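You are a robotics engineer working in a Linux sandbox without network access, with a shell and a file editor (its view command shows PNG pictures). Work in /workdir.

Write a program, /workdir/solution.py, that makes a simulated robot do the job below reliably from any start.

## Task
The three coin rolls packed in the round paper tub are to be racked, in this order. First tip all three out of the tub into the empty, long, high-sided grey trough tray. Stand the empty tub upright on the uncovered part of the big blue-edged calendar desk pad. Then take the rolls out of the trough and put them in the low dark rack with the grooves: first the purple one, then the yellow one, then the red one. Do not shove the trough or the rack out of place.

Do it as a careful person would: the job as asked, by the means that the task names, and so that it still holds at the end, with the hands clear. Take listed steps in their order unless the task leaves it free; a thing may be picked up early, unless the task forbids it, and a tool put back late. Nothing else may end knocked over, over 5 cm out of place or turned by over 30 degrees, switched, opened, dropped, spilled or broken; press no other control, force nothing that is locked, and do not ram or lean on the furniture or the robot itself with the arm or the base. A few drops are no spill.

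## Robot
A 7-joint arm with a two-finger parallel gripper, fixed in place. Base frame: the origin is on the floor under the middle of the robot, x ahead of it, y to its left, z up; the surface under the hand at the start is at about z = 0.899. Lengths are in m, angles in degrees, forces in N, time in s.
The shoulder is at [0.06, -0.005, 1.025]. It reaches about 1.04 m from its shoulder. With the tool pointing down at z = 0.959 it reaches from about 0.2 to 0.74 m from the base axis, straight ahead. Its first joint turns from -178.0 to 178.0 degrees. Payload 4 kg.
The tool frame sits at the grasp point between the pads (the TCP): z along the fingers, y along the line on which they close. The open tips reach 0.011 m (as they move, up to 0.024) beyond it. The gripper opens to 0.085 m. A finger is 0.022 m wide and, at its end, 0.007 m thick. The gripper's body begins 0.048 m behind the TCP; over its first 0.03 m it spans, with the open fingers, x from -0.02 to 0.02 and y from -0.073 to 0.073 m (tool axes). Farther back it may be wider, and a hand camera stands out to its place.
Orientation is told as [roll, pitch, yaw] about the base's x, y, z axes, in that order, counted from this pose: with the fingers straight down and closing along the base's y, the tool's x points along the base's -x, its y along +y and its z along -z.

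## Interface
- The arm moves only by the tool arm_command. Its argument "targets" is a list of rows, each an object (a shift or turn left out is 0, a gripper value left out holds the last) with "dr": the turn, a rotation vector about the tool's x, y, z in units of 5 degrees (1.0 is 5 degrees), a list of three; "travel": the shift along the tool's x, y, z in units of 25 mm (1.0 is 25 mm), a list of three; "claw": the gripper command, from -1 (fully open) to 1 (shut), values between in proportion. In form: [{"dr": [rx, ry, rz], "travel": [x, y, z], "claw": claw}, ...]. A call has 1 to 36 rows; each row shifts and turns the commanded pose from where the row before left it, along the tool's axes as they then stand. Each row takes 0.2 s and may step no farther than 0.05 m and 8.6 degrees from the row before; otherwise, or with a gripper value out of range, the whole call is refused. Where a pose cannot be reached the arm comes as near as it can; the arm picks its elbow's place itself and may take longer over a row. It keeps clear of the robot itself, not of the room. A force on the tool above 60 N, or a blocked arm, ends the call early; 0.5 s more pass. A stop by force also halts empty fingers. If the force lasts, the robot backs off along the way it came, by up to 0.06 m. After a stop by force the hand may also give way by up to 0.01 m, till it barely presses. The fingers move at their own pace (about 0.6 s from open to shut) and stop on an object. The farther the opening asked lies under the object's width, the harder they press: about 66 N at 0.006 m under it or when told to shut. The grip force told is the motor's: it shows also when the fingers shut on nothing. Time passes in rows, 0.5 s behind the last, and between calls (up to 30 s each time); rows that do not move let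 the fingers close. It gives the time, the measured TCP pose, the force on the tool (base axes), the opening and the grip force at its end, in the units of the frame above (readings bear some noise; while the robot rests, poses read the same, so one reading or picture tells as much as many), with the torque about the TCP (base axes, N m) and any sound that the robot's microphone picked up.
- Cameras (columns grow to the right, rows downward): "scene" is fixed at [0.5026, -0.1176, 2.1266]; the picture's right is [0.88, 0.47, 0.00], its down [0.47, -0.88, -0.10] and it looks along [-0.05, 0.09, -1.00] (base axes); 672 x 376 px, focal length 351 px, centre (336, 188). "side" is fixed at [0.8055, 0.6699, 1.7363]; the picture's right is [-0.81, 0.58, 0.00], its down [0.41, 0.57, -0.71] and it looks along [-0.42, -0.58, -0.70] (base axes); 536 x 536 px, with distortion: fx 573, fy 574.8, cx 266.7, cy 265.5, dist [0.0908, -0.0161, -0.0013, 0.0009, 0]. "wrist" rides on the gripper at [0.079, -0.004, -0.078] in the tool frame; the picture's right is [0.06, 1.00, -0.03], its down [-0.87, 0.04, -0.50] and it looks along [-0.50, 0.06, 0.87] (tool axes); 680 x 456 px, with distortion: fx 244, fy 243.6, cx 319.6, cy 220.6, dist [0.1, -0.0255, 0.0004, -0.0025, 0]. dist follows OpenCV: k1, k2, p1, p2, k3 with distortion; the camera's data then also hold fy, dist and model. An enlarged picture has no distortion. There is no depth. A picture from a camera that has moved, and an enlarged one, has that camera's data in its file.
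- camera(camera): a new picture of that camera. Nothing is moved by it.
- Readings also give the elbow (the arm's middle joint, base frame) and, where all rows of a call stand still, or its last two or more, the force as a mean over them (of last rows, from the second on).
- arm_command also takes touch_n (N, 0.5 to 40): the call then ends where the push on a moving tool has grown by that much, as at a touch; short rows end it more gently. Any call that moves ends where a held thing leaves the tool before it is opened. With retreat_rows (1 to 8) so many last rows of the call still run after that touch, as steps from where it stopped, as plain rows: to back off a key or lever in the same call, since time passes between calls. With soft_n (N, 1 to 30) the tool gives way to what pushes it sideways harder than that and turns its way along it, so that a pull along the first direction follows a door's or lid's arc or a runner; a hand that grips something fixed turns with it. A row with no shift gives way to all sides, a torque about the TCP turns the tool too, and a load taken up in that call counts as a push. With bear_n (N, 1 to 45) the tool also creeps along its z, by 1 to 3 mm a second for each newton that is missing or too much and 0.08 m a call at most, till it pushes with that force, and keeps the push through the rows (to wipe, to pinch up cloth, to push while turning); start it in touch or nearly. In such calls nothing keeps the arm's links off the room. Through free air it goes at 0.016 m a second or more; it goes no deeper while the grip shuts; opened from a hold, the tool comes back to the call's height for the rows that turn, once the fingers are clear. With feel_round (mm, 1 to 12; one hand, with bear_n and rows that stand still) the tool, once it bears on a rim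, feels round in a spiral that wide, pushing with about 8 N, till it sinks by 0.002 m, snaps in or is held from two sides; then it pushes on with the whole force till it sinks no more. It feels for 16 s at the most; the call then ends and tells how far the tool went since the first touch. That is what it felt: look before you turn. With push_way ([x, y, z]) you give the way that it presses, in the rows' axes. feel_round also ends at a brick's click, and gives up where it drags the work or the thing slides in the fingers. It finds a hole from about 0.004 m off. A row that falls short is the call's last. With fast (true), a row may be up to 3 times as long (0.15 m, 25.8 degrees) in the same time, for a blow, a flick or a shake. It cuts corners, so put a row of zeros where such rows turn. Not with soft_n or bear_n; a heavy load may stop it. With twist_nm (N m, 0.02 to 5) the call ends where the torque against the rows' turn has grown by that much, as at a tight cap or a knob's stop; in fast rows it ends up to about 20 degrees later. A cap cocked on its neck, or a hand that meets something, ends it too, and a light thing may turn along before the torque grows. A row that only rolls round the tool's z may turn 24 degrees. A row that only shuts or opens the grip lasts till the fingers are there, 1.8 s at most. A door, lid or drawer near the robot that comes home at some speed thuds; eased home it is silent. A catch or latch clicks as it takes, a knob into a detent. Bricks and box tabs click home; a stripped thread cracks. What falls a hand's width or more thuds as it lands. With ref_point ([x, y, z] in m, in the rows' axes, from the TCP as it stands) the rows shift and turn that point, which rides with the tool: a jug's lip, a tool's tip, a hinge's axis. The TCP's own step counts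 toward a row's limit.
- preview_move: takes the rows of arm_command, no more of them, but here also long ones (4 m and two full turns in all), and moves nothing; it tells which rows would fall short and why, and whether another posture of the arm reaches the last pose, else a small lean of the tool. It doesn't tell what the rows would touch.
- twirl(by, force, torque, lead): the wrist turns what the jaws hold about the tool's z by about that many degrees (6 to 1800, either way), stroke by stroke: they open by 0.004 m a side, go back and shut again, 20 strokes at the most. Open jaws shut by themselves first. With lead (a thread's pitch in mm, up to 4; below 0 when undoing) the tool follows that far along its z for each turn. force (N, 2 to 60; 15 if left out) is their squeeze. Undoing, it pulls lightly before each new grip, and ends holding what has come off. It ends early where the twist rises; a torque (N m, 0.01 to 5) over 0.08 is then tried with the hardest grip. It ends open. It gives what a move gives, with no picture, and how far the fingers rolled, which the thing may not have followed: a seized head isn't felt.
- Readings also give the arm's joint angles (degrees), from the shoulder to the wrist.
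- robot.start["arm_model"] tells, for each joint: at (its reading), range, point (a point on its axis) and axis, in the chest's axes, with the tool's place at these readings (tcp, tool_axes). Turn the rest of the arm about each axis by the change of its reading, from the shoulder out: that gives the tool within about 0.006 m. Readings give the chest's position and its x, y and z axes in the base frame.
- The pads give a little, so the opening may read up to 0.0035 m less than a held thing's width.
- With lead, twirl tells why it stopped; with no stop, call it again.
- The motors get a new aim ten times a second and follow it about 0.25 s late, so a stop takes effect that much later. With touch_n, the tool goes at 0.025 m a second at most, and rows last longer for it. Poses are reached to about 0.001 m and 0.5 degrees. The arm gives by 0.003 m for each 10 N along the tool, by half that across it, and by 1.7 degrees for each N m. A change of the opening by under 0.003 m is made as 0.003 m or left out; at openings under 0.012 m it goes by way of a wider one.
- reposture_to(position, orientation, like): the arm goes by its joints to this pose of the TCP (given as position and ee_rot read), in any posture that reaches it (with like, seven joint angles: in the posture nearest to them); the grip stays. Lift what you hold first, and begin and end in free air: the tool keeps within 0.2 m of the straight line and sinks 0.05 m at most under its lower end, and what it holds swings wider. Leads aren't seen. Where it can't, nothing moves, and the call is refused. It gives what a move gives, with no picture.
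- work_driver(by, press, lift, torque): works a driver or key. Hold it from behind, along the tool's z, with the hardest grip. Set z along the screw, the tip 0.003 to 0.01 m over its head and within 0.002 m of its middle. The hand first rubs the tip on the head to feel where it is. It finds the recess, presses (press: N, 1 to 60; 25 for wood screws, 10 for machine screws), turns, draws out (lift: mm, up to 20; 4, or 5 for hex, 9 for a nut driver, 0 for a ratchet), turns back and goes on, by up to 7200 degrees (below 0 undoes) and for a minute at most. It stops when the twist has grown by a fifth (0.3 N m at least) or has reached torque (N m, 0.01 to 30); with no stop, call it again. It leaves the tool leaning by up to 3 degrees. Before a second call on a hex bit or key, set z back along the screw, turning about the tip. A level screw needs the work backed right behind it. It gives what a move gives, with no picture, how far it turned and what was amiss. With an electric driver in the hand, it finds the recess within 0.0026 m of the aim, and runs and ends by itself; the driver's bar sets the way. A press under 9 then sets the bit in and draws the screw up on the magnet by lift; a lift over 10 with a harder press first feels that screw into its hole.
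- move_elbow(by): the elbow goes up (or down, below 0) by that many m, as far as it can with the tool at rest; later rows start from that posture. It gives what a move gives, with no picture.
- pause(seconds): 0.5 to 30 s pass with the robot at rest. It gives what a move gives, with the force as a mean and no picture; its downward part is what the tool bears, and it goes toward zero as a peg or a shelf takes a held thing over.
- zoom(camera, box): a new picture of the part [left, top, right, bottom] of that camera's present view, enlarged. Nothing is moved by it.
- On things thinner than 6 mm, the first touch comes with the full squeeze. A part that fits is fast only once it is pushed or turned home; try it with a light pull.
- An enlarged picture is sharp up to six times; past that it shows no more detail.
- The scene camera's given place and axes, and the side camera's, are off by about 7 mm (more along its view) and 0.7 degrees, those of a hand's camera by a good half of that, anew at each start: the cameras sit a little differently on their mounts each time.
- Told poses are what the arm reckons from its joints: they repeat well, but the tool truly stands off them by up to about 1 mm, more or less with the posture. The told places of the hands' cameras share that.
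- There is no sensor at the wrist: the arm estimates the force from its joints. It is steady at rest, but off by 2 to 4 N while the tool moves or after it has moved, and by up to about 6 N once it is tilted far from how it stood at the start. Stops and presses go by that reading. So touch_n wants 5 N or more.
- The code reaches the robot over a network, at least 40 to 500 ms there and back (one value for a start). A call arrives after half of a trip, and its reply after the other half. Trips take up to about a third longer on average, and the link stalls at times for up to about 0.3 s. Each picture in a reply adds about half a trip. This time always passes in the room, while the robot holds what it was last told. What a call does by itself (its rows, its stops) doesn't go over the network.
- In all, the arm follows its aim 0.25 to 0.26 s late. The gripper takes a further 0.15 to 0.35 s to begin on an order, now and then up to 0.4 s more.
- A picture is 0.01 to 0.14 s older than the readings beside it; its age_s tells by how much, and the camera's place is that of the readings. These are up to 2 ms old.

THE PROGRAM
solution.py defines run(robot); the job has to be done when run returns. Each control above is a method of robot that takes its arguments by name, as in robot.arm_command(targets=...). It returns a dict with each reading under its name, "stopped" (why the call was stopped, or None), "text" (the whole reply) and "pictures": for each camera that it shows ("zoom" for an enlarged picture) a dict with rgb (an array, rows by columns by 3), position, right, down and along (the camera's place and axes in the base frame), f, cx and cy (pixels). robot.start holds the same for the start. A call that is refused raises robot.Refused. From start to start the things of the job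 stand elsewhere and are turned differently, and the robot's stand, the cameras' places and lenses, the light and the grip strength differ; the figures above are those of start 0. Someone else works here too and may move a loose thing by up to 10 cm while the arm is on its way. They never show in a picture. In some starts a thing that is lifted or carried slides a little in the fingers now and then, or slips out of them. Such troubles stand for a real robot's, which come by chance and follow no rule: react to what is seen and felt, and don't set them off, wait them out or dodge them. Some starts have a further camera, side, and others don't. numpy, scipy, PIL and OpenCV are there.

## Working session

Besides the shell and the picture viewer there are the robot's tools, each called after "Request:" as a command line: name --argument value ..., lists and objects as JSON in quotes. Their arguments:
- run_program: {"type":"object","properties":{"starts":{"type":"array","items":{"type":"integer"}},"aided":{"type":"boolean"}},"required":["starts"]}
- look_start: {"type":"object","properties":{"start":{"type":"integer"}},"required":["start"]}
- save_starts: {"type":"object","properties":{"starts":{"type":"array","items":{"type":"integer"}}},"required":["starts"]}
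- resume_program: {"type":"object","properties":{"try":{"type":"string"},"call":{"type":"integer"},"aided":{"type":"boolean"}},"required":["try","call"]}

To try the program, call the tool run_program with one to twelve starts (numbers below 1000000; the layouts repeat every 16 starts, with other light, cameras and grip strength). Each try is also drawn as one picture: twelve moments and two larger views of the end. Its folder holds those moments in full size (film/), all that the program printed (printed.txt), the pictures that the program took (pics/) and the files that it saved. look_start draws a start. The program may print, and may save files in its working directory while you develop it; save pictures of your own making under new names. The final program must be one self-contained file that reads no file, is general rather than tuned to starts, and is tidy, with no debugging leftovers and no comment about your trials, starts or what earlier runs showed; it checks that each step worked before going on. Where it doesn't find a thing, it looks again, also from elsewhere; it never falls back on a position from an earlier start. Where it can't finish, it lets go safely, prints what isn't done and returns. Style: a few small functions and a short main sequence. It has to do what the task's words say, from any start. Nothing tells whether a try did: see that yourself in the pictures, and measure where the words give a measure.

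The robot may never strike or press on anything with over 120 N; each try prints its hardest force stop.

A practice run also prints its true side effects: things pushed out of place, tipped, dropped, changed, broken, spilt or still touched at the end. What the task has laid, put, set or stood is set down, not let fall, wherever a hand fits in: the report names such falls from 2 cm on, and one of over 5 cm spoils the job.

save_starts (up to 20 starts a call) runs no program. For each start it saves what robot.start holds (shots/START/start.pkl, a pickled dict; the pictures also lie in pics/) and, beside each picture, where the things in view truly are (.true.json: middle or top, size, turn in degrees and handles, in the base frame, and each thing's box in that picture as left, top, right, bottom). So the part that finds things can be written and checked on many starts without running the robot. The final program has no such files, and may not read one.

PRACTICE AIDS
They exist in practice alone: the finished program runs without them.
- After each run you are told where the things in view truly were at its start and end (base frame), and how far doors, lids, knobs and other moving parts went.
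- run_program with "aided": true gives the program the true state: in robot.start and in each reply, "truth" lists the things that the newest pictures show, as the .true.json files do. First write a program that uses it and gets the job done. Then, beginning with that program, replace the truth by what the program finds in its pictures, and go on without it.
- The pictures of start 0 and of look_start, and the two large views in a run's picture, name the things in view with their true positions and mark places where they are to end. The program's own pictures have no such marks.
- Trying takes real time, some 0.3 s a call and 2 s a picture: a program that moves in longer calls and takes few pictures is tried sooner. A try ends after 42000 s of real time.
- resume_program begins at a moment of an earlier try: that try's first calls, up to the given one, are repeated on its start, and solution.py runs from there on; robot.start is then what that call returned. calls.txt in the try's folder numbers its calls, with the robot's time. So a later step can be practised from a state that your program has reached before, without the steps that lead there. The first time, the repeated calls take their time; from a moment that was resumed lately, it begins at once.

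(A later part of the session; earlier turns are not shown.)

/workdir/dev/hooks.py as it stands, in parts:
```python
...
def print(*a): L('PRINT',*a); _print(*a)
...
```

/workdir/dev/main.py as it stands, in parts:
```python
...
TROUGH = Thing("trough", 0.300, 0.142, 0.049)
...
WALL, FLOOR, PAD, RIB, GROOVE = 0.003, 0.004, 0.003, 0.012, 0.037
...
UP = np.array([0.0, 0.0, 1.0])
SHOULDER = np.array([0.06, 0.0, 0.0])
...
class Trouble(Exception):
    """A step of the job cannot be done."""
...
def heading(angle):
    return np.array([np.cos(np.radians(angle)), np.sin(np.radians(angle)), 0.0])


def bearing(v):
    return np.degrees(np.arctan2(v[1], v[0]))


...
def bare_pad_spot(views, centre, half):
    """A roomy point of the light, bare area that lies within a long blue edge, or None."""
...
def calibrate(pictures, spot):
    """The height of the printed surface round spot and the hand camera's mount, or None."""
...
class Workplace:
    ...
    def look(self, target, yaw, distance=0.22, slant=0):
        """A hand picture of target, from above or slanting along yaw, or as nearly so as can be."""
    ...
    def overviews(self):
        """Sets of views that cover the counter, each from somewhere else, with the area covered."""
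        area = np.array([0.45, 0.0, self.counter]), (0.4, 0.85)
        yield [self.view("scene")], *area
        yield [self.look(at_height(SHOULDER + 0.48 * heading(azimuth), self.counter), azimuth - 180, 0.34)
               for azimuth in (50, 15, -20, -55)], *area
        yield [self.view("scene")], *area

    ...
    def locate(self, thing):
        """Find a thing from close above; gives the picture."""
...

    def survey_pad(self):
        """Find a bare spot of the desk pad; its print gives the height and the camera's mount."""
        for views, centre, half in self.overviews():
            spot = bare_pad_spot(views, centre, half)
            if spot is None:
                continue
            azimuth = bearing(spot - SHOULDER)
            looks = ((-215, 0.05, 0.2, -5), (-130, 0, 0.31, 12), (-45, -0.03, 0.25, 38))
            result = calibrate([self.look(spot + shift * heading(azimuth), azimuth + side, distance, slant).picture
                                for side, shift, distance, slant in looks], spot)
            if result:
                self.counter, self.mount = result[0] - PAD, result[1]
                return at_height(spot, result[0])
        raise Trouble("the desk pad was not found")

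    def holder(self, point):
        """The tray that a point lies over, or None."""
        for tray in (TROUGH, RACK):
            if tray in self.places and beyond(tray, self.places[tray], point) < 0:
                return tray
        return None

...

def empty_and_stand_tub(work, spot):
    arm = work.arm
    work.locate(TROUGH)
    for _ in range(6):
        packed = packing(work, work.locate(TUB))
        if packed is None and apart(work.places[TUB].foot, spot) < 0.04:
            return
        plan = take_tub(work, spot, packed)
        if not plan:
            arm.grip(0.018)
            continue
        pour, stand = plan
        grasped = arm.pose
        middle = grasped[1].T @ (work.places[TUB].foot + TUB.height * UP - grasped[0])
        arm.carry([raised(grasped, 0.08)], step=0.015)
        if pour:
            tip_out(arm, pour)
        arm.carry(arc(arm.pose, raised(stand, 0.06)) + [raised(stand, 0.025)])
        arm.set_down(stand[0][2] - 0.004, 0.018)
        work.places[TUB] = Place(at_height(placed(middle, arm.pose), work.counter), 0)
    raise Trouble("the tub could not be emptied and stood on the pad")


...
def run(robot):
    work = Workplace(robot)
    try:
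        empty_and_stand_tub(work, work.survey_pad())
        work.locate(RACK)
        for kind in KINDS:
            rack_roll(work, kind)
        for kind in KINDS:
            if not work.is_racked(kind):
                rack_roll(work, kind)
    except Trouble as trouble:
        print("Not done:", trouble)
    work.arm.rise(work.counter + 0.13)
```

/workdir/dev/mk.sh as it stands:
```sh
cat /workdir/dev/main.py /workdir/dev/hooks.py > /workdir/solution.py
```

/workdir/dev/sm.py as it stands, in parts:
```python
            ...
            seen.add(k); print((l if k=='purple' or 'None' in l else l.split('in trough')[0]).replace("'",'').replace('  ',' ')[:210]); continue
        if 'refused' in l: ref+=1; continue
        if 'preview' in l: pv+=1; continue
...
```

View /tmp/m.png

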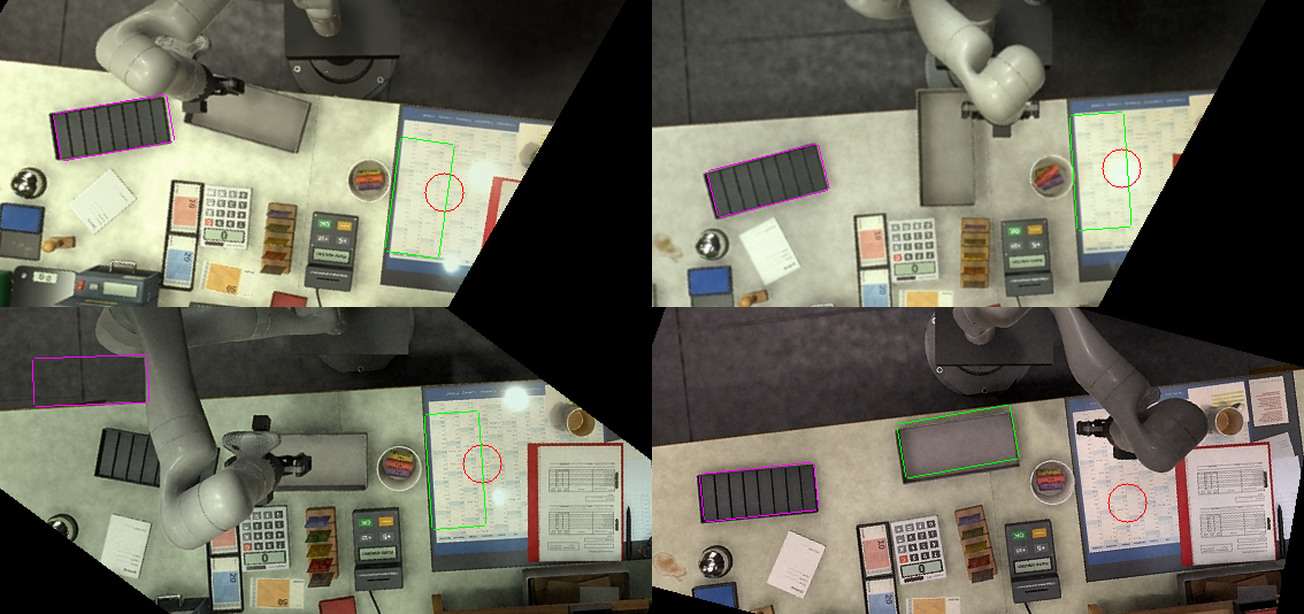

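```bash
cd /workdir/dev && python - <<'EOF'
s=open('main.py').read()
def rep(a,b):
    global s
    assert s.count(a)==1,(s.count(a),a)
    s=s.replace(a,b)
a=s.index('    def survey_pad'); b=s.index('    def holder')
s=s[:a]+'''    def pad_spots(self):
        """A bare spot of the desk pad from each overview that shows one."""
        for views, centre, half in self.overviews():
            spot = bare_pad_spot(views, centre + PAD * UP, half)
            if spot is not None:
                yield spot
        raise Trouble("the desk pad was not found")

    def survey(self):
        """Take the counter's height and the hand camera's mount from the desk pad's print."""
        looks = ((-215, 0.05, 0.2, -5), (-130, 0, 0.31, 12), (-45, -0.03, 0.25, 38))
        for spot in self.pad_spots():
            azimuth = bearing(spot - SHOULDER)
            result = calibrate([self.look(spot + shift * heading(azimuth), azimuth + side, distance, slant).picture
                                for side, shift, distance, slant in looks], spot)
            if result:
                self.counter, self.mount = result[0] - PAD, result[1]
                return

'''+s[b:]
rep('''def empty_and_stand_tub(work, spot):
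    arm = work.arm
    work.locate(TROUGH)
''','''def empty_and_stand_tub(work):
    arm, spot = work.arm, next(work.pad_spots())
''')
rep('''        empty_and_stand_tub(work, work.survey_pad())
''','''        work.survey()
        work.locate(TROUGH)
        empty_and_stand_tub(work)
''')
open('main.py','w').write(s)
m=open('sm.py').read().replace("if 'refused' in l:","if 'tub in hand' in l: continue\n        if 'refused' in l:")
open('sm.py','w').write(m)
EOF
sh mk.sh
```

```text
(no output)
```

Request:
run_program --starts '[33,35,36,37,38,39,40,41,43,45,47,125]' --aided true

```text
start 33: the program ran to its end; ended at 231 s after 89 calls; force stops 0; side effects: none; picture: runs/022_start33/film.png
truly, at the start (base frame, m): paper tub middle [0.531, 0.15, 0.933], turned -77.0 degrees; narrow tray middle [0.468, -0.068, 0.922], turned -7.0 degrees; desk pad top [0.536, 0.336, 0.901], turned -94.0 degrees; two euro coin roll middle [0.546, 0.153, 0.915], turned 103.0 degrees; coin roll tray middle [0.393, -0.59, 0.907], turned 98.0 degrees; one euro coin roll middle [0.516, 0.147, 0.914], turned 103.0 degrees; five cent coin roll middle [0.529, 0.15, 0.932], turned -77.0 degrees; player card middle [0.601, -0.083, 0.946], turned -88.0 degrees; player card middle [0.637, -0.082, 0.946], turned -88.0 degrees; ok key middle [0.646, 0.041, 0.931], slid to -0.0 (shut 0.0, open 0.002); zero key middle [0.599, -0.179, 0.917], slid to -0.0 (shut 0.0, open 0.002); player card middle [0.673, -0.081, 0.946], turned -88.0 degrees; pay out key middle [0.65, 0.092, 0.931], slid to -0.0 (shut 0.0, open 0.002); comma key middle [0.597, -0.206, 0.917], slid to -0.0 (shut 0.0, open 0.002); one key middle [0.625, -0.181, 0.917], slid to -0.0 (shut 0.0,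 open 0.002); plus ten key middle [0.683, 0.038, 0.931], slid to -0.0 (shut 0.0, open 0.002)
truly, at the end (base frame, m): paper tub middle [0.564, 0.34, 0.936], turned -108.0 degrees; narrow tray middle [0.469, -0.073, 0.922], turned -7.0 degrees; desk pad top [0.536, 0.336, 0.901], turned -94.0 degrees; two euro coin roll middle [0.391, -0.57, 0.915], turned 8.0 degrees; coin roll tray middle [0.393, -0.59, 0.907], turned 98.0 degrees; one euro coin roll middle [0.385, -0.535, 0.914], turned 7.0 degrees; five cent coin roll middle [0.381, -0.497, 0.913], turned -172.0 degrees; desk bell middle [0.567, -0.745, 0.923], turned -94.0 degrees; receipt pad middle [0.607, -0.565, 0.901], turned -109.0 degrees; rubber stamp middle [0.72, -0.651, 0.937], turned -86.0 degrees; ink pad middle [0.696, -0.765, 0.906], turned -94.0 degrees; ten euro banknote middle [0.619, -0.332, 0.903], its own corners [[0.554, -0.362, 0.902], [0.681, -0.368, 0.902], [0.685, -0.301, 0.902], [0.558, -0.295, 0.902]], 100% lying open; plus key middle [0.593, -0.262, 0.917], slid to -0.0 (shut 0.0, open 0.002)
truly, parts that move: ok key slides from 0 (shut) to 2 (open) mm: -0 at the start, -0 to -0 on the way, -0 at the end; zero key slides from 0 (shut) to 2 (open) mm: -0 at the start, -0 to -0 on the way, -0 at the end; pay out key slides from 0 (shut) to 2 (open) mm: -0 at the start, -0 to -0 on the way, -0 at the end; comma key slides from 0 (shut) to 2 (open) mm: -0 at the start, -0 to -0 on the way, -0 at the end; one key slides from 0 (shut) to 2 (open) mm: -0 at the start, -0 to -0 on the way, -0 at the end; plus ten key slides from 0 (shut) to 2 (open) mm: -0 at the start, -0 to -0 on the way, -0 at the end; plus five key slides from 0 (shut) to 2 (open) mm: -0 at the start, -0 to -0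 on the way, -0 at the end; equals key slides from 0 (shut) to 2 (open) mm: -0 at the start, -0 to -0 on the way, -0 at the end

start 35: the program ran to its end; ended at 193 s after 89 calls; force stops 0; side effects: none; picture: runs/022_start35/film.png
truly, at the start (base frame, m): paper tub middle [0.535, 0.14, 0.938], turned -99.0 degrees; narrow tray middle [0.482, -0.081, 0.927], turned -6.0 degrees; desk pad top [0.56, 0.327, 0.906], turned -95.0 degrees; two euro coin roll middle [0.553, 0.137, 0.92], turned 86.0 degrees; coin roll tray middle [0.416, -0.57, 0.912], turned 71.0 degrees; one euro coin roll middle [0.522, 0.142, 0.919], turned 81.0 degrees; five cent coin roll middle [0.535, 0.14, 0.936], turned -95.0 degrees; plus key middle [0.607, -0.272, 0.922], slid to -0.0 (shut 0.0, open 0.002); equals key middle [0.61, -0.244, 0.922], slid to -0.0 (shut 0.0, open 0.002); comma key middle [0.612, -0.216, 0.922], slid to -0.0 (shut 0.0, open 0.002); zero key middle [0.615, -0.188, 0.922], slid to -0.0 (shut 0.0, open 0.002); minus key middle [0.633, -0.274, 0.922], slid to -0.0 (shut 0.0, open 0.002); three key middle [0.636, -0.246, 0.922], slid to -0.0 (shut 0.0, open 0.002)
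truly, at the end (base frame, m): paper tub middle [0.582, 0.32, 0.941], turned -110.0 degrees; narrow tray middle [0.482, -0.081, 0.927], turned -6.0 degrees; desk pad top [0.56, 0.327, 0.906], turned -95.0 degrees; two euro coin roll middle [0.419, -0.555, 0.92], turned -19.0 degrees; coin roll tray middle [0.416, -0.57, 0.912], turned 71.0 degrees; one euro coin roll middle [0.435, -0.517, 0.919], turned -19.0 degrees; five cent coin roll middle [0.411, -0.585, 0.918], turned -19.0 degrees; receipt pad middle [0.622, -0.633, 0.906], turned -83.0 degrees; desk bell middle [0.574, -0.754, 0.928], turned -95.0 degrees; ten euro banknote middle [0.633, -0.341, 0.908], its own corners [[0.567, -0.371, 0.907], [0.694, -0.379, 0.907], [0.698, -0.312, 0.907], [0.572, -0.304, 0.907]], 100% lying open; plus key middle [0.607, -0.272, 0.922], slid to -0.0 (shut 0.0, open 0.002); rubber stamp middle [0.728, -0.663, 0.942], turned -87.0 degrees; minus key middle [0.633, -0.274, 0.922], slid to -0.0 (shut 0.0, open 0.002); equals key middle [0.61, -0.244, 0.922], slid to -0.0 (shut 0.0, open 0.002); ink pad middle [0.702, -0.776, 0.911], turned -95.0 degrees; times key middle [0.659, -0.276, 0.922], slid to -0.0 (shut 0.0, open 0.002)
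truly, parts that move: plus key slides from 0 (shut) to 2 (open) mm: -0 at the start, -0 to -0 on the way, -0 at the end; equals key slides from 0 (shut) to 2 (open) mm: -0 at the start, -0 to -0 on the way, -0 at the end; comma key slides from 0 (shut) to 2 (open) mm: -0 at the start, -0 to -0 on the way, -0 at the end; zero key slides from 0 (shut) to 2 (open) mm: -0 at the start, -0 to -0 on the way, -0 at the end; minus key slides from 0 (shut) to 2 (open) mm: -0 at the start, -0 to -0 on the way, -0 at the end; three key slides from 0 (shut) to 2 (open) mm: -0 at the start, -0 to -0 on the way, -0 at the end; pay out key slides from 0 (shut) to 2 (open) mm: -0 at the start, -0 to -0 on the way, -0 at the end; plus five key slides from 0 (shut) to 2 (open) mm: -0 at the start, -0 to -0 on the way, -0 at the end

start 36: the program ran to its end; ended at 190 s after 89 calls; force stops 0; side effects: none; picture: runs/022_start36/film.png
truly, at the start (base frame, m): paper tub middle [0.503, 0.128, 0.943], turned -79.0 degrees; narrow tray middle [0.47, -0.11, 0.932], turned -2.0 degrees; desk pad top [0.502, 0.314, 0.911], turned -90.0 degrees; two euro coin roll middle [0.516, 0.13, 0.925], turned 101.0 degrees; coin roll tray middle [0.421, -0.557, 0.917], turned -78.0 degrees; one euro coin roll middle [0.49, 0.125, 0.924], turned 101.0 degrees; five cent coin roll middle [0.502, 0.127, 0.943], turned 100.0 degrees; equals key middle [0.604, -0.25, 0.927], slid to -0.0 (shut 0.0, open 0.002); plus key middle [0.604, -0.278, 0.927], slid to -0.0 (shut 0.0, open 0.002); comma key middle [0.604, -0.222, 0.927], slid to -0.0 (shut 0.0, open 0.002); zero key middle [0.604, -0.194, 0.927], slid to -0.0 (shut 0.0, open 0.002)
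truly, at the end (base frame, m): paper tub middle [0.512, 0.33, 0.946], turned -107.0 degrees; narrow tray middle [0.47, -0.112, 0.932], turned -2.0 degrees; desk pad top [0.502, 0.315, 0.911], turned -90.0 degrees; two euro coin roll middle [0.411, -0.503, 0.925], turned 12.0 degrees; coin roll tray middle [0.421, -0.556, 0.917], turned -78.0 degrees; one euro coin roll middle [0.418, -0.537, 0.924], turned 12.0 degrees; five cent coin roll middle [0.426, -0.58, 0.923], turned 12.0 degrees; receipt pad middle [0.627, -0.545, 0.911], turned -64.0 degrees; bell button middle [0.615, -0.761, 0.968], slid to -0.0 (shut 0.0, open 0.005); desk bell middle [0.615, -0.761, 0.933], turned -90.0 degrees; ten euro banknote middle [0.636, -0.345, 0.913], its own corners [[0.573, -0.38, 0.912], [0.7, -0.377, 0.912], [0.698, -0.31, 0.912], [0.571, -0.313, 0.912]], 100% lying open; plus key middle [0.604, -0.278, 0.927], slid to -0.0 (shut 0.0, open 0.002); minus key middle [0.63, -0.278, 0.927], slid to -0.0 (shut 0.0, open 0.002); rubber stamp middle [0.76, -0.656, 0.947], turned -82.0 degrees; equals key middle [0.604, -0.25, 0.927], slid to -0.0 (shut 0.0, open 0.002); times key middle [0.656, -0.278, 0.927], slid to -0.0 (shut 0.0, open 0.002)
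truly, parts that move: equals key slides from 0 (shut) to 2 (open) mm: -0 at the start, -0 to -0 on the way, -0 at the end; plus key slides from 0 (shut) to 2 (open) mm: -0 at the start, -0 to -0 on the way, -0 at the end; comma key slides from 0 (shut) to 2 (open) mm: -0 at the start, -0 to -0 on the way, -0 at the end; zero key slides from 0 (shut) to 2 (open) mm: -0 at the start, -0 to -0 on the way, -0 at the end; pay out key slides from 0 (shut) to 2 (open) mm: -0 at the start, -0 to -0 on the way, -0 at the end; plus five key slides from 0 (shut) to 2 (open) mm: -0 at the start, -0 to -0 on the way, -0 at the end; ok key slides from 0 (shut) to 2 (open) mm: -0 at the start, -0 to -0 on the way, -0 at the end; plus ten key slides from 0 (shut) to 2 (open) mm: -0 at the start, -0 to -0 on the way, -0 at the end

start 37: the program ran to its end; ended at 319 s after 131 calls; force stops 0; side effects: roll tray was pushed out of place; picture: runs/022_start37/film.png
truly, at the start (base frame, m): paper tub middle [0.499, 0.175, 0.93], turned -83.0 degrees; narrow tray middle [0.398, -0.088, 0.92], turned -177.0 degrees; desk pad top [0.501, 0.358, 0.898], turned -93.0 degrees; two euro coin roll middle [0.513, 0.173, 0.912], turned 95.0 degrees; coin roll tray middle [0.405, -0.419, 0.904], turned -102.0 degrees; one euro coin roll middle [0.486, 0.173, 0.911], turned 97.0 degrees; five cent coin roll middle [0.494, 0.177, 0.932], turned 90.0 degrees
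truly, at the end (base frame, m): paper tub middle [0.495, 0.362, 0.933], turned -93.0 degrees; narrow tray middle [0.449, -0.086, 0.92], turned -173.0 degrees; desk pad top [0.501, 0.358, 0.898], turned -93.0 degrees; two euro coin roll middle [0.41, -0.398, 0.913], turned -7.0 degrees; coin roll tray middle [0.405, -0.419, 0.904], turned -102.0 degrees; one euro coin roll middle [0.46, -0.199, 0.912], turned 7.0 degrees; five cent coin roll middle [0.46, -0.222, 0.911], turned 7.0 degrees; plus key middle [0.558, -0.229, 0.915], slid to -0.0 (shut 0.0, open 0.002); equals key middle [0.561, -0.201, 0.915], slid to -0.0 (shut 0.0, open 0.002); comma key middle [0.564, -0.173, 0.915], slid to -0.0 (shut 0.0, open 0.002); zero key middle [0.567, -0.146, 0.915], slid to -0.0 (shut 0.0, open 0.002); minus key middle [0.583, -0.232, 0.915], slid to -0.0 (shut 0.0, open 0.002); three key middle [0.587, -0.204, 0.915], slid to -0.0 (shut 0.0, open 0.002); two key middle [0.59, -0.176, 0.915], slid to -0.0 (shut 0.0, open 0.002); one key middle [0.593, -0.148, 0.915], slid to -0.0 (shut 0.0, open 0.002); times key middle [0.609, -0.235, 0.915], slid to -0.0 (shut 0.0, open 0.002)
truly, parts that move: pay out key slides from 0 (shut) to 2 (open) mm: -0 at the start, -0 to -0 on the way, -0 at the end; plus five key slides from 0 (shut) to 2 (open) mm: -0 at the start, -0 to -0 on the way, -0 at the end; ok key slides from 0 (shut) to 2 (open) mm: -0 at the start, -0 to -0 on the way, -0 at the end; plus ten key slides from 0 (shut) to 2 (open) mm: -0 at the start, -0 to -0 on the way, -0 at the end; zero key slides from 0 (shut) to 2 (open) mm: -0 at the start, -0 to -0 on the way, -0 at the end; comma key slides from 0 (shut) to 2 (open) mm: -0 at the start, -0 to -0 on the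 way, -0 at the end; equals key slides from 0 (shut) to 2 (open) mm: -0 at the start, -0 to -0 on the way, -0 at the end; plus key slides from 0 (shut) to 2 (open) mm: -0 at the start, -0 to -0 on the way, -0 at the end
Not done: the purple roll could not be racked

start 38: the program ran to its end; ended at 239 s after 90 calls; force stops 0; side effects: none; picture: runs/022_start38/film.png
truly, at the start (base frame, m): paper tub middle [0.524, 0.119, 0.935], turned -86.0 degrees; narrow tray middle [0.345, -0.193, 0.925], turned -16.0 degrees; desk pad top [0.54, 0.303, 0.903], turned -97.0 degrees; two euro coin roll middle [0.538, 0.12, 0.917], turned 94.0 degrees; coin roll tray middle [0.382, -0.561, 0.909], turned 98.0 degrees; one euro coin roll middle [0.51, 0.118, 0.916], turned 94.0 degrees; five cent coin roll middle [0.522, 0.119, 0.935], turned -86.0 degrees; player card middle [0.605, -0.11, 0.948], turned -97.0 degrees; ok key middle [0.636, 0.003, 0.934], slid to -0.0 (shut 0.0, open 0.002); pay out key middle [0.643, 0.055, 0.934], slid to -0.0 (shut 0.0, open 0.002); player card middle [0.641, -0.115, 0.948], turned -97.0 degrees; zero key middle [0.561, -0.21, 0.92], slid to -0.0 (shut 0.0, open 0.002); plus ten key middle [0.674, -0.002, 0.934], slid to -0.0 (shut 0.0, open 0.002); plus five key middle [0.68, 0.05, 0.934], slid to -0.0 (shut 0.0, open 0.002); player card middle [0.677, -0.119, 0.948], turned -97.0 degrees; one key middle [0.587, -0.213, 0.92], slid to -0.0 (shut 0.0, open 0.002)
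truly, at the end (base frame, m): paper tub middle [0.552, 0.3, 0.938], turned -108.0 degrees; narrow tray middle [0.345, -0.194, 0.925], turned -16.0 degrees; desk pad top [0.54, 0.303, 0.903], turned -97.0 degrees; two euro coin roll middle [0.381, -0.545, 0.918], turned 8.0 degrees; coin roll tray middle [0.382, -0.561, 0.909], turned 98.0 degrees; one euro coin roll middle [0.376, -0.506, 0.917], turned 7.0 degrees; five cent coin roll middle [0.369, -0.465, 0.916], turned -173.0 degrees; receipt pad middle [0.575, -0.588, 0.903], turned -141.0 degrees; bell button middle [0.524, -0.778, 0.96], slid to -0.0 (shut 0.0, open 0.005); desk bell middle [0.524, -0.778, 0.926], turned -97.0 degrees; ten euro banknote middle [0.594, -0.368, 0.905], its own corners [[0.528, -0.395, 0.905], [0.654, -0.407, 0.905], [0.661, -0.34, 0.905], [0.534, -0.328, 0.905]], 100% lying open; plus key middle [0.553, -0.294, 0.92], slid to -0.0 (shut 0.0, open 0.002); minus key middle [0.579, -0.296, 0.92], slid to -0.0 (shut 0.0, open 0.002); rubber stamp middle [0.681, -0.692, 0.939], turned -89.0 degrees; equals key middle [0.556, -0.266, 0.92], slid to -0.0 (shut 0.0, open 0.002); times key middle [0.605, -0.299, 0.92], slid to -0.0 (shut 0.0, open 0.002)
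truly, parts that move: ok key slides from 0 (shut) to 2 (open) mm: -0 at the start, -0 to -0 on the way, -0 at the end; pay out key slides from 0 (shut) to 2 (open) mm: -0 at the start, -0 to -0 on the way, -0 at the end; zero key slides from 0 (shut) to 2 (open) mm: -0 at the start, -0 to -0 on the way, -0 at the end; plus ten key slides from 0 (shut) to 2 (open) mm: -0 at the start, -0 to -0 on the way, -0 at the end; plus five key slides from 0 (shut) to 2 (open) mm: -0 at the start, -0 to -0 on the way, -0 at the end; one key slides from 0 (shut) to 2 (open) mm: -0 at the start, -0 to -0 on the way, -0 at the end; comma key slides from 0 (shut) to 2 (open) mm: -0 at the start, -0 to -0 on the way, -0 at the end; equals key slides from 0 (shut) to 2 (open) mm: -0 at the start, -0 to -0 on the way, -0 at the end

start 39: the program ran to its end; ended at 257 s after 110 calls; force stops 0; side effects: none; picture: runs/022_start39/film.png
truly, at the start (base frame, m): paper tub middle [0.477, 0.179, 0.929], turned -84.0 degrees; narrow tray middle [0.393, -0.056, 0.919], turned 8.0 degrees; desk pad top [0.452, 0.367, 0.898], turned -83.0 degrees; two euro coin roll middle [0.491, 0.181, 0.911], turned -84.0 degrees; coin roll tray middle [0.511, -0.576, 0.904], turned -85.0 degrees; one euro coin roll middle [0.46, 0.176, 0.91], turned 95.0 degrees; five cent coin roll middle [0.474, 0.179, 0.929], turned -85.0 degrees; pay out key middle [0.609, 0.15, 0.928], slid to -0.0 (shut 0.0, open 0.002); ok key middle [0.615, 0.098, 0.928], slid to -0.0 (shut 0.0, open 0.002); plus five key middle [0.647, 0.154, 0.928], slid to -0.0 (shut 0.0, open 0.002); plus ten key middle [0.653, 0.103, 0.928], slid to -0.0 (shut 0.0, open 0.002); desk pad middle [0.472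, 0.546, 0.896], turned -83.0 degrees; player card middle [0.57, -0.027, 0.942], turned -77.0 degrees; mug middle [0.319, 0.618, 0.939], turned 136.0 degrees; card terminal middle [0.68, 0.132, 0.923], turned -83.0 degrees; player card middle [0.605, -0.019, 0.942], turned -77.0 degrees
truly, at the end (base frame, m): paper tub middle [0.468, 0.386, 0.932], turned -91.0 degrees; narrow tray middle [0.378, -0.078, 0.919], turned 15.0 degrees; desk pad top [0.452, 0.367, 0.898], turned -83.0 degrees; two euro coin roll middle [0.51, -0.559, 0.912], turned -175.0 degrees; coin roll tray middle [0.511, -0.576, 0.904], turned -85.0 degrees; one euro coin roll middle [0.505, -0.524, 0.911], turned 4.0 degrees; five cent coin roll middle [0.512, -0.594, 0.91], turned 5.0 degrees; bell button middle [0.688, -0.688, 0.954], slid to -0.0 (shut 0.0, open 0.005); desk bell middle [0.688, -0.688, 0.92], turned -83.0 degrees; receipt pad middle [0.696, -0.478, 0.898], turned -113.0 degrees; rubber stamp middle [0.82, -0.567, 0.934], turned -75.0 degrees; ink pad middle [0.818, -0.683, 0.903], turned -83.0 degrees; ten euro banknote middle [0.661, -0.272, 0.899], its own corners [[0.603, -0.314, 0.899], [0.728, -0.296, 0.899], [0.719, -0.23, 0.899], [0.593, -0.248, 0.899]], 100% lying open; plus key middle [0.602, -0.209, 0.914], slid to -0.0 (shut 0.0, open 0.002); minus key middle [0.628, -0.205, 0.914], slid to -0.0 (shut 0.0, open 0.002); equals key middle [0.598, -0.182, 0.914], slid to -0.0 (shut 0.0, open 0.002)
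truly, parts that move: pay out key slides from 0 (shut) to 2 (open) mm: -0 at the start, -0 to -0 on the way, -0 at the end; ok key slides from 0 (shut) to 2 (open) mm: -0 at the start, -0 to -0 on the way, -0 at the end; plus five key slides from 0 (shut) to 2 (open) mm: -0 at the start, -0 to -0 on the way, -0 at the end; plus ten key slides from 0 (shut) to 2 (open) mm: -0 at the start, -0 to -0 on the way, -0 at the end; zero key slides from 0 (shut) to 2 (open) mm: -0 at the start, -0 to -0 on the way, -0 at the end; comma key slides from 0 (shut) to 2 (open) mm: -0 at the start, -0 to -0 on the way, -0 at the end; one key slides from 0 (shut) to 2 (open) mm: -0 at the start, -0 to -0 on the way, -0 at the end; equals key slides from 0 (shut) to 2 (open) mm: -0 at the start, -0 to -0 on the way, -0 at the end

start 40: the program ran to its end; ended at 192 s after 89 calls; force stops 0; side effects: none; picture: runs/022_start40/film.png
truly, at the start (base frame, m): paper tub middle [0.5, 0.171, 0.942], turned -106.0 degrees; narrow tray middle [0.415, -0.054, 0.932], turned -168.0 degrees; desk pad top [0.49, 0.355, 0.91], turned -89.0 degrees; two euro coin roll middle [0.514, 0.168, 0.924], turned 74.0 degrees; coin roll tray middle [0.385, -0.404, 0.916], turned -68.0 degrees; one euro coin roll middle [0.487, 0.175, 0.923], turned 74.0 degrees; five cent coin roll middle [0.498, 0.172, 0.942], turned -106.0 degrees; player card middle [0.573, -0.061, 0.955], turned -78.0 degrees; player card middle [0.608, -0.054, 0.955], turned -78.0 degrees; zero key middle [0.599, -0.152, 0.927], slid to -0.0 (shut 0.0, open 0.002); comma key middle [0.599, -0.18, 0.927], slid to -0.0 (shut 0.0, open 0.002); equals key middle [0.599, -0.208, 0.927], slid to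 -0.0 (shut 0.0, open 0.002); player card middle [0.643, -0.047, 0.955], turned -78.0 degrees; one key middle [0.625, -0.152, 0.927], slid to -0.0 (shut 0.0, open 0.002); plus key middle [0.6, -0.236, 0.927], slid to -0.0 (shut 0.0, open 0.002); two key middle [0.625, -0.18, 0.927], slid to -0.0 (shut 0.0, open 0.002)
truly, at the end (base frame, m): paper tub middle [0.531, 0.365, 0.945], turned -100.0 degrees; narrow tray middle [0.415, -0.055, 0.932], turned -168.0 degrees; desk pad top [0.49, 0.355, 0.91], turned -89.0 degrees; two euro coin roll middle [0.379, -0.387, 0.924], turned 22.0 degrees; coin roll tray middle [0.385, -0.404, 0.916], turned -68.0 degrees; one euro coin roll middle [0.392, -0.42, 0.923], turned 22.0 degrees; five cent coin roll middle [0.361, -0.346, 0.922], turned -158.0 degrees; plus key middle [0.6, -0.236, 0.927], slid to -0.0 (shut 0.0, open 0.002); ten euro banknote middle [0.632, -0.303, 0.912], its own corners [[0.57, -0.339, 0.911], [0.697, -0.334, 0.911], [0.695, -0.267, 0.911], [0.568, -0.272, 0.911]], 100% lying open; equals key middle [0.599, -0.208, 0.927], slid to -0.0 (shut 0.0, open 0.002); minus key middle [0.626, -0.236, 0.927], slid to -0.0 (shut 0.0, open 0.002); receipt pad middle [0.67, -0.533, 0.91], turned -46.0 degrees; comma key middle [0.599, -0.18, 0.927], slid to -0.0 (shut 0.0, open 0.002); three key middle [0.625, -0.208, 0.927], slid to -0.0 (shut 0.0, open 0.002); times key middle [0.652, -0.236, 0.927], slid to -0.0 (shut 0.0, open 0.002); zero key middle [0.599, -0.152, 0.927], slid to -0.0 (shut 0.0, open 0.002)
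truly, parts that move: zero key slides from 0 (shut) to 2 (open) mm: -0 at the start, -0 to -0 on the way, -0 at the end; comma key slides from 0 (shut) to 2 (open) mm: -0 at the start, -0 to -0 on the way, -0 at the end; equals key slides from 0 (shut) to 2 (open) mm: -0 at the start, -0 to -0 on the way, -0 at the end; one key slides from 0 (shut) to 2 (open) mm: -0 at the start, -0 to -0 on the way, -0 at the end; plus key slides from 0 (shut) to 2 (open) mm: -0 at the start, -0 to -0 on the way, -0 at the end; two key slides from 0 (shut) to 2 (open) mm: -0 at the start, -0 to -0 on the way, -0 at the end; pay out key slides from 0 (shut) to 2 (open) mm: -0 at the start, -0 to -0 on the way, -0 at the end; plus five key slides from 0 (shut) to 2 (open) mm: -0 at the start, -0 to -0 on the way, -0 at the end

start 41: the program ran to its end; ended at 214 s after 93 calls; force stops 0; side effects: none; picture: runs/022_start41/film.png
truly, at the start (base frame, m): paper tub middle [0.493, 0.175, 0.927], turned -78.0 degrees; narrow tray middle [0.493, -0.052, 0.917], turned 12.0 degrees; desk pad top [0.478, 0.354, 0.895], turned -83.0 degrees; two euro coin roll middle [0.507, 0.178, 0.909], turned 102.0 degrees; coin roll tray middle [0.502, -0.404, 0.901], turned 88.0 degrees; one euro coin roll middle [0.478, 0.172, 0.908], turned 102.0 degrees; five cent coin roll middle [0.49, 0.174, 0.927], turned -78.0 degrees; player card middle [0.641, -0.031, 0.94], turned -83.0 degrees; zero key middle [0.636, -0.129, 0.912], slid to -0.0 (shut 0.0, open 0.002); player card middle [0.676, -0.027, 0.94], turned -83.0 degrees; ok key middle [0.643, 0.086, 0.926], slid to -0.0 (shut 0.0, open 0.002); comma key middle [0.64, -0.157, 0.912], slid to -0.0 (shut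 0.0, open 0.002); one key middle [0.662, -0.125, 0.912], slid to -0.0 (shut 0.0, open 0.002); equals key middle [0.643, -0.184, 0.912], slid to -0.0 (shut 0.0, open 0.002); pay out key middle [0.637, 0.138, 0.926], slid to -0.0 (shut 0.0, open 0.002); two key middle [0.665, -0.153, 0.912], slid to -0.0 (shut 0.0, open 0.002)
truly, at the end (base frame, m): paper tub middle [0.499, 0.363, 0.93], turned -97.0 degrees; narrow tray middle [0.494, -0.056, 0.917], turned 13.0 degrees; desk pad top [0.478, 0.354, 0.895], turned -83.0 degrees; two euro coin roll middle [0.503, -0.387, 0.91], turned -1.0 degrees; coin roll tray middle [0.502, -0.404, 0.901], turned 88.0 degrees; one euro coin roll middle [0.504, -0.35, 0.909], turned -2.0 degrees; five cent coin roll middle [0.5, -0.423, 0.908], turned 178.0 degrees; plus key middle [0.647, -0.212, 0.912], slid to -0.0 (shut 0.0, open 0.002); ten euro banknote middle [0.692, -0.284, 0.897], its own corners [[0.634, -0.326, 0.897], [0.76, -0.308, 0.897], [0.75, -0.241, 0.897], [0.624, -0.26, 0.897]], 100% lying open; equals key middle [0.643, -0.184, 0.912], slid to -0.0 (shut 0.0, open 0.002); minus key middle [0.673, -0.209, 0.912], slid to -0.0 (shut 0.0, open 0.002); comma key middle [0.64, -0.157, 0.912], slid to -0.0 (shut 0.0, open 0.002); three key middle [0.669, -0.181, 0.912], slid to -0.0 (shut 0.0, open 0.002); times key middle [0.698, -0.205, 0.912], slid to -0.0 (shut 0.0, open 0.002); receipt pad middle [0.693, -0.599, 0.895], turned -89.0 degrees; two key middle [0.665, -0.153, 0.912], slid to -0.0 (shut 0.0, open 0.002)
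truly, parts that move: zero key slides from 0 (shut) to 2 (open) mm: -0 at the start, -0 to -0 on the way, -0 at the end; ok key slides from 0 (shut) to 2 (open) mm: -0 at the start, -0 to -0 on the way, -0 at the end; comma key slides from 0 (shut) to 2 (open) mm: -0 at the start, -0 to -0 on the way, -0 at the end; one key slides from 0 (shut) to 2 (open) mm: -0 at the start, -0 to -0 on the way, -0 at the end; equals key slides from 0 (shut) to 2 (open) mm: -0 at the start, -0 to -0 on the way, -0 at the end; pay out key slides from 0 (shut) to 2 (open) mm: -0 at the start, -0 to -0 on the way, -0 at the end; two key slides from 0 (shut) to 2 (open) mm: -0 at the start, -0 to -0 on the way, -0 at the end; plus five key slides from 0 (shut) to 2 (open) mm: -0 at the start, -0 to -0 on the way, -0 at the end

start 43: the program ran to its end; ended at 326 s after 166 calls; force stops 0; side effects: card rack was pushed out of place; query tray was pushed out of place; card terminal was pushed out of place; picture: runs/022_start43/film.png
truly, at the start (base frame, m): paper tub middle [0.509, 0.095, 0.942], turned -101.0 degrees; narrow tray middle [0.469, -0.127, 0.932], turned -10.0 degrees; desk pad top [0.526, 0.286, 0.911], turned -95.0 degrees; two euro coin roll middle [0.523, 0.093, 0.925], turned 79.0 degrees; coin roll tray middle [0.368, -0.459, 0.917], turned -51.0 degrees; one euro coin roll middle [0.496, 0.098, 0.923], turned 79.0 degrees; five cent coin roll middle [0.508, 0.096, 0.943], turned -101.0 degrees; mug middle [0.445, 0.558, 0.953], turned 124.0 degrees; tally sheet middle [0.415, 0.567, 0.911], its own corners [[0.367, 0.644, 0.911], [0.357, 0.497, 0.911], [0.462, 0.49, 0.911], [0.472, 0.637, 0.911]], 100% lying open; desk pad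 middle [0.581, 0.457, 0.909], turned -95.0 degrees
truly, at the end (base frame, m): paper tub middle [0.55, 0.276, 0.946], turned -107.0 degrees; narrow tray middle [0.468, -0.128, 0.932], turned -10.0 degrees; desk pad top [0.526, 0.286, 0.911], turned -95.0 degrees; two euro coin roll middle [0.356, -0.444, 0.925], turned 39.0 degrees; coin roll tray middle [0.368, -0.459, 0.917], turned -51.0 degrees; one euro coin roll middle [0.377, -0.469, 0.924], turned 38.0 degrees; five cent coin roll middle [0.776, 0.009, 0.975], turned 87.0 degrees; plus ten key middle [0.687, 0.032, 0.941], slid to -0.0 (shut 0.0, open 0.002); player card middle [0.791, -0.029, 0.956], turned -84.0 degrees; ok key middle [0.649, 0.028, 0.941], slid to -0.0 (shut 0.0, open 0.002); card terminal middle [0.714, 0.061, 0.936], turned -84.0 degrees; plus five key middle [0.682, 0.084, 0.941], slid to -0.0 (shut 0.0, open 0.002); player card middle [0.82, -0.026, 0.956], turned -84.0 degrees; pay out key middle [0.644, 0.08, 0.941], slid to -0.0 (shut 0.0, open 0.002); player card middle [0.855, -0.022, 0.956], turned -84.0 degrees; player card middle [0.891, -0.017, 0.956], turned -84.0 degrees
truly, parts that move: pay out key slides from 0 (shut) to 2 (open) mm: -0 at the start, -0 to -0 on the way, -0 at the end; plus five key slides from 0 (shut) to 2 (open) mm: -0 at the start, -0 to -0 on the way, -0 at the end; ok key slides from 0 (shut) to 2 (open) mm: -0 at the start, -0 to -0 on the way, -0 at the end; plus ten key slides from 0 (shut) to 2 (open) mm: -0 at the start, -0 to -0 on the way, -0 at the end; zero key slides from 0 (shut) to 2 (open) mm: -0 at the start, -0 to -0 on the way, -0 at the end; comma key slides from 0 (shut) to 2 (open) mm: -0 at the start, -0 to -0 on the way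, -0 at the end; one key slides from 0 (shut) to 2 (open) mm: -0 at the start, -0 to -0 on the way, -0 at the end; equals key slides from 0 (shut) to 2 (open) mm: -0 at the start, -0 to -0 on the way, -0 at the end
Not done: the red roll could not be racked

start 45: the program ran to its end; ended at 333 s after 128 calls; force stops 0; side effects: tub tipped; picture: runs/022_start45/film.png
truly, at the start (base frame, m): paper tub middle [0.447, 0.193, 0.931], turned -99.0 degrees; narrow tray middle [0.439, -0.038, 0.921], turned 1.0 degrees; desk pad top [0.442, 0.385, 0.899], turned -87.0 degrees; two euro coin roll middle [0.464, 0.191, 0.913], turned 81.0 degrees; coin roll tray middle [0.444, -0.43, 0.905], turned 80.0 degrees; one euro coin roll middle [0.43, 0.196, 0.912], turned 77.0 degrees; five cent coin roll middle [0.445, 0.194, 0.928], turned -100.0 degrees; player card middle [0.581, -0.009, 0.944], turned -87.0 degrees; ok key middle [0.591, 0.108, 0.93], slid to -0.0 (shut 0.0, open 0.002); player card middle [0.617, -0.007, 0.944], turned -87.0 degrees; pay out key middle [0.588, 0.16, 0.93], slid to -0.0 (shut 0.0, open 0.002); plus ten key middle [0.629, 0.11, 0.93], slid to -0.0 (shut 0.0, open 0.002); plus five key middle [0.626, 0.162, 0.93], slid to -0.0 (shut 0.0, open 0.002); player card middle [0.653, -0.005, 0.944], turned -87.0 degrees; zero key middle [0.576, -0.116, 0.916], slid to -0.0 (shut 0.0, open 0.002); one key middle [0.601, -0.114, 0.916], slid to -0.0 (shut 0.0, open 0.002)
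truly, at the end (base frame, m): paper tub middle [0.399, -0.004, 0.948], turned -97.0 degrees; narrow tray middle [0.421, -0.013, 0.921], turned -2.0 degrees; desk pad top [0.443, 0.389, 0.899], turned -87.0 degrees; two euro coin roll middle [0.403, -0.012, 0.92], turned 146.0 degrees; coin roll tray middle [0.444, -0.43, 0.905], turned 80.0 degrees; one euro coin roll middle [0.457, 0.01, 0.92], turned 159.0 degrees; five cent coin roll middle [0.455, -0.023, 0.913], turned -42.0 degrees; player card middle [0.725, 0.0, 0.944], turned -87.0 degrees; player card middle [0.689, -0.003, 0.944], turned -87.0 degrees; player card middle [0.653, -0.005, 0.944], turned -87.0 degrees; seven key middle [0.653, -0.111, 0.916], slid to -0.0 (shut 0.0, open 0.002); eight key middle [0.655, -0.139, 0.916], slid to -0.0 (shut 0.0, open 0.002); player card middle [0.617, -0.007, 0.944], turned -87.0 degrees; four key middle [0.627, -0.112, 0.916], slid to -0.0 (shut 0.0, open 0.002); fifty euro banknote middle [0.786, -0.125, 0.897], its own corners [[0.75, -0.054, 0.897], [0.746, -0.194, 0.897], [0.823, -0.196, 0.897], [0.827, -0.056, 0.897]], 100% lying open; nine key middle [0.657, -0.167, 0.916], slid to -0.0 (shut 0.0, open 0.002)
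truly, parts that move: ok key slides from 0 (shut) to 2 (open) mm: -0 at the start, -0 to -0 on the way, -0 at the end; pay out key slides from 0 (shut) to 2 (open) mm: -0 at the start, -0 to -0 on the way, -0 at the end; plus ten key slides from 0 (shut) to 2 (open) mm: -0 at the start, -0 to -0 on the way, -0 at the end; plus five key slides from 0 (shut) to 2 (open) mm: -0 at the start, -0 to -0 on the way, -0 at the end; zero key slides from 0 (shut) to 2 (open) mm: -0 at the start, -0 to -0 on the way, -0 at the end; one key slides from 0 (shut) to 2 (open) mm: -0 at the start, -0 to -0 on the way, -0 at the end; comma key slides from 0 (shut) to 2 (open) mm: -0 at the start, -0 to -0 on the way, -0 at the end; equals key slides from 0 (shut) to 2 (open) mm: -0 at the start, -0 to -0 on the way, -0 at the end
Not done: the tub was not found

start 47: the program ran to its end; ended at 309 s after 155 calls; force stops 0; side effects: none; picture: runs/022_start47/film.png
truly, at the start (base frame, m): paper tub middle [0.546, 0.17, 0.925], turned -103.0 degrees; narrow tray middle [0.486, -0.051, 0.915], turned 3.0 degrees; desk pad top [0.55, 0.35, 0.894], turned -94.0 degrees; two euro coin roll middle [0.557, 0.168, 0.907], turned 82.0 degrees; coin roll tray middle [0.416, -0.442, 0.9], turned 109.0 degrees; one euro coin roll middle [0.53, 0.172, 0.906], turned 83.0 degrees; five cent coin roll middle [0.541, 0.172, 0.925], turned -97.0 degrees; player card middle [0.648, -0.043, 0.938], turned -101.0 degrees; ok key middle [0.661, 0.055, 0.924], slid to -0.0 (shut 0.0, open 0.002); player card middle [0.683, -0.05, 0.938], turned -101.0 degrees; zero key middle [0.615, -0.164, 0.91], slid to -0.0 (shut 0.0, open 0.002); pay out key middle [0.664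, 0.107, 0.924], slid to -0.0 (shut 0.0, open 0.002); comma key middle [0.613, -0.192, 0.91], slid to -0.0 (shut 0.0, open 0.002); one key middle [0.641, -0.166, 0.91], slid to -0.0 (shut 0.0, open 0.002); plus ten key middle [0.698, 0.052, 0.924], slid to -0.0 (shut 0.0, open 0.002); equals key middle [0.611, -0.22, 0.91], slid to -0.0 (shut 0.0, open 0.002)
truly, at the end (base frame, m): paper tub middle [0.579, 0.359, 0.928], turned -109.0 degrees; narrow tray middle [0.487, -0.053, 0.915], turned 3.0 degrees; desk pad top [0.55, 0.35, 0.894], turned -94.0 degrees; two euro coin roll middle [0.411, -0.43, 0.908], turned 19.0 degrees; coin roll tray middle [0.416, -0.442, 0.9], turned 109.0 degrees; one euro coin roll middle [0.483, -0.188, 0.906], turned 3.0 degrees; five cent coin roll middle [0.496, -0.165, 0.905], turned -177.0 degrees; zero key middle [0.615, -0.164, 0.91], slid to -0.0 (shut 0.0, open 0.002); comma key middle [0.613, -0.192, 0.91], slid to -0.0 (shut 0.0, open 0.002); equals key middle [0.611, -0.22, 0.91], slid to -0.0 (shut 0.0, open 0.002); plus key middle [0.609, -0.248, 0.91], slid to -0.0 (shut 0.0, open 0.002); one key middle [0.641, -0.166, 0.91], slid to -0.0 (shut 0.0, open 0.002); two key middle [0.639, -0.194, 0.91], slid to -0.0 (shut 0.0, open 0.002); three key middle [0.637, -0.222, 0.91], slid to -0.0 (shut 0.0, open 0.002); minus key middle [0.635, -0.25, 0.91], slid to -0.0 (shut 0.0, open 0.002); four key middle [0.667, -0.168, 0.91], slid to -0.0 (shut 0.0, open 0.002)
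truly, parts that move: ok key slides from 0 (shut) to 2 (open) mm: -0 at the start, -0 to -0 on the way, -0 at the end; zero key slides from 0 (shut) to 2 (open) mm: -0 at the start, -0 to -0 on the way, -0 at the end; pay out key slides from 0 (shut) to 2 (open) mm: -0 at the start, -0 to -0 on the way, -0 at the end; comma key slides from 0 (shut) to 2 (open) mm: -0 at the start, -0 to -0 on the way, -0 at the end; one key slides from 0 (shut) to 2 (open) mm: -0 at the start, -0 to -0 on the way, -0 at the end; plus ten key slides from 0 (shut) to 2 (open) mm: -0 at the start, -0 to -0 on the way, -0 at the end; equals key slides from 0 (shut) to 2 (open) mm: -0 at the start, -0 to -0 on the way, -0 at the end; plus five key slides from 0 (shut) to 2 (open) mm: -0 at the start, -0 to -0 on the way, -0 at the end
Not done: the yellow roll could not be racked

start 125: the program ran to its end; ended at 187 s after 89 calls; force stops 0; side effects: none; picture: runs/022_start125/film.png
truly, at the start (base frame, m): paper tub middle [0.447, 0.193, 0.931], turned -99.0 degrees; narrow tray middle [0.439, -0.038, 0.921], turned 1.0 degrees; desk pad top [0.442, 0.385, 0.899], turned -87.0 degrees; two euro coin roll middle [0.466, 0.19, 0.913], turned -98.0 degrees; coin roll tray middle [0.444, -0.43, 0.905], turned 80.0 degrees; one euro coin roll middle [0.429, 0.197, 0.912], turned 79.0 degrees; five cent coin roll middle [0.446, 0.193, 0.926], turned -99.0 degrees; player card middle [0.581, -0.009, 0.944], turned -87.0 degrees; player card middle [0.617, -0.007, 0.944], turned -87.0 degrees; zero key middle [0.576, -0.116, 0.916], slid to -0.0 (shut 0.0, open 0.002); comma key middle [0.577, -0.144, 0.916], slid to -0.0 (shut 0.0, open 0.002); one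 key middle [0.601, -0.114, 0.916], slid to -0.0 (shut 0.0, open 0.002); equals key middle [0.579, -0.171, 0.916], slid to -0.0 (shut 0.0, open 0.002); ok key middle [0.591, 0.108, 0.93], slid to -0.0 (shut 0.0, open 0.002); two key middle [0.603, -0.142, 0.916], slid to -0.0 (shut 0.0, open 0.002); player card middle [0.653, -0.005, 0.944], turned -87.0 degrees
truly, at the end (base frame, m): paper tub middle [0.467, 0.404, 0.934], turned -94.0 degrees; narrow tray middle [0.439, -0.041, 0.921], turned 1.0 degrees; desk pad top [0.442, 0.385, 0.899], turned -87.0 degrees; two euro coin roll middle [0.448, -0.411, 0.914], turned 169.0 degrees; coin roll tray middle [0.444, -0.43, 0.905], turned 80.0 degrees; one euro coin roll middle [0.44, -0.447, 0.913], turned -10.0 degrees; five cent coin roll middle [0.453, -0.376, 0.912], turned 170.0 degrees; ten euro banknote middle [0.616, -0.264, 0.901], its own corners [[0.556, -0.303, 0.901], [0.683, -0.292, 0.901], [0.677, -0.226, 0.901], [0.55, -0.236, 0.901]], 100% lying open; plus key middle [0.581, -0.199, 0.916], slid to -0.0 (shut 0.0, open 0.002); receipt pad middle [0.663, -0.516, 0.899], turned -103.0 degrees; minus key middle [0.607, -0.198, 0.916], slid to -0.0 (shut 0.0, open 0.002); equals key middle [0.579, -0.171, 0.916], slid to -0.0 (shut 0.0, open 0.002); three key middle [0.605, -0.17, 0.916], slid to -0.0 (shut 0.0, open 0.002); times key middle [0.632, -0.196, 0.916], slid to -0.0 (shut 0.0, open 0.002); comma key middle [0.577, -0.144, 0.916], slid to -0.0 (shut 0.0, open 0.002); bell button middle [0.621, -0.681, 0.956], slid to -0.0 (shut 0.0, open 0.005)
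truly, parts that move: zero key slides from 0 (shut) to 2 (open) mm: -0 at the start, -0 to -0 on the way, -0 at the end; comma key slides from 0 (shut) to 2 (open) mm: -0 at the start, -0 to -0 on the way, -0 at the end; one key slides from 0 (shut) to 2 (open) mm: -0 at the start, -0 to -0 on the way, -0 at the end; equals key slides from 0 (shut) to 2 (open) mm: -0 at the start, -0 to -0 on the way, -0 at the end; ok key slides from 0 (shut) to 2 (open) mm: -0 at the start, -0 to -0 on the way, -0 at the end; two key slides from 0 (shut) to 2 (open) mm: -0 at the start, -0 to -0 on the way, -0 at the end; pay out key slides from 0 (shut) to 2 (open) mm: -0 at the start, -0 to -0 on the way, -0 at the end; plus five key slides from 0 (shut) to 2 (open) mm: -0 at the start, -0 to -0 on the way, -0 at the end
```

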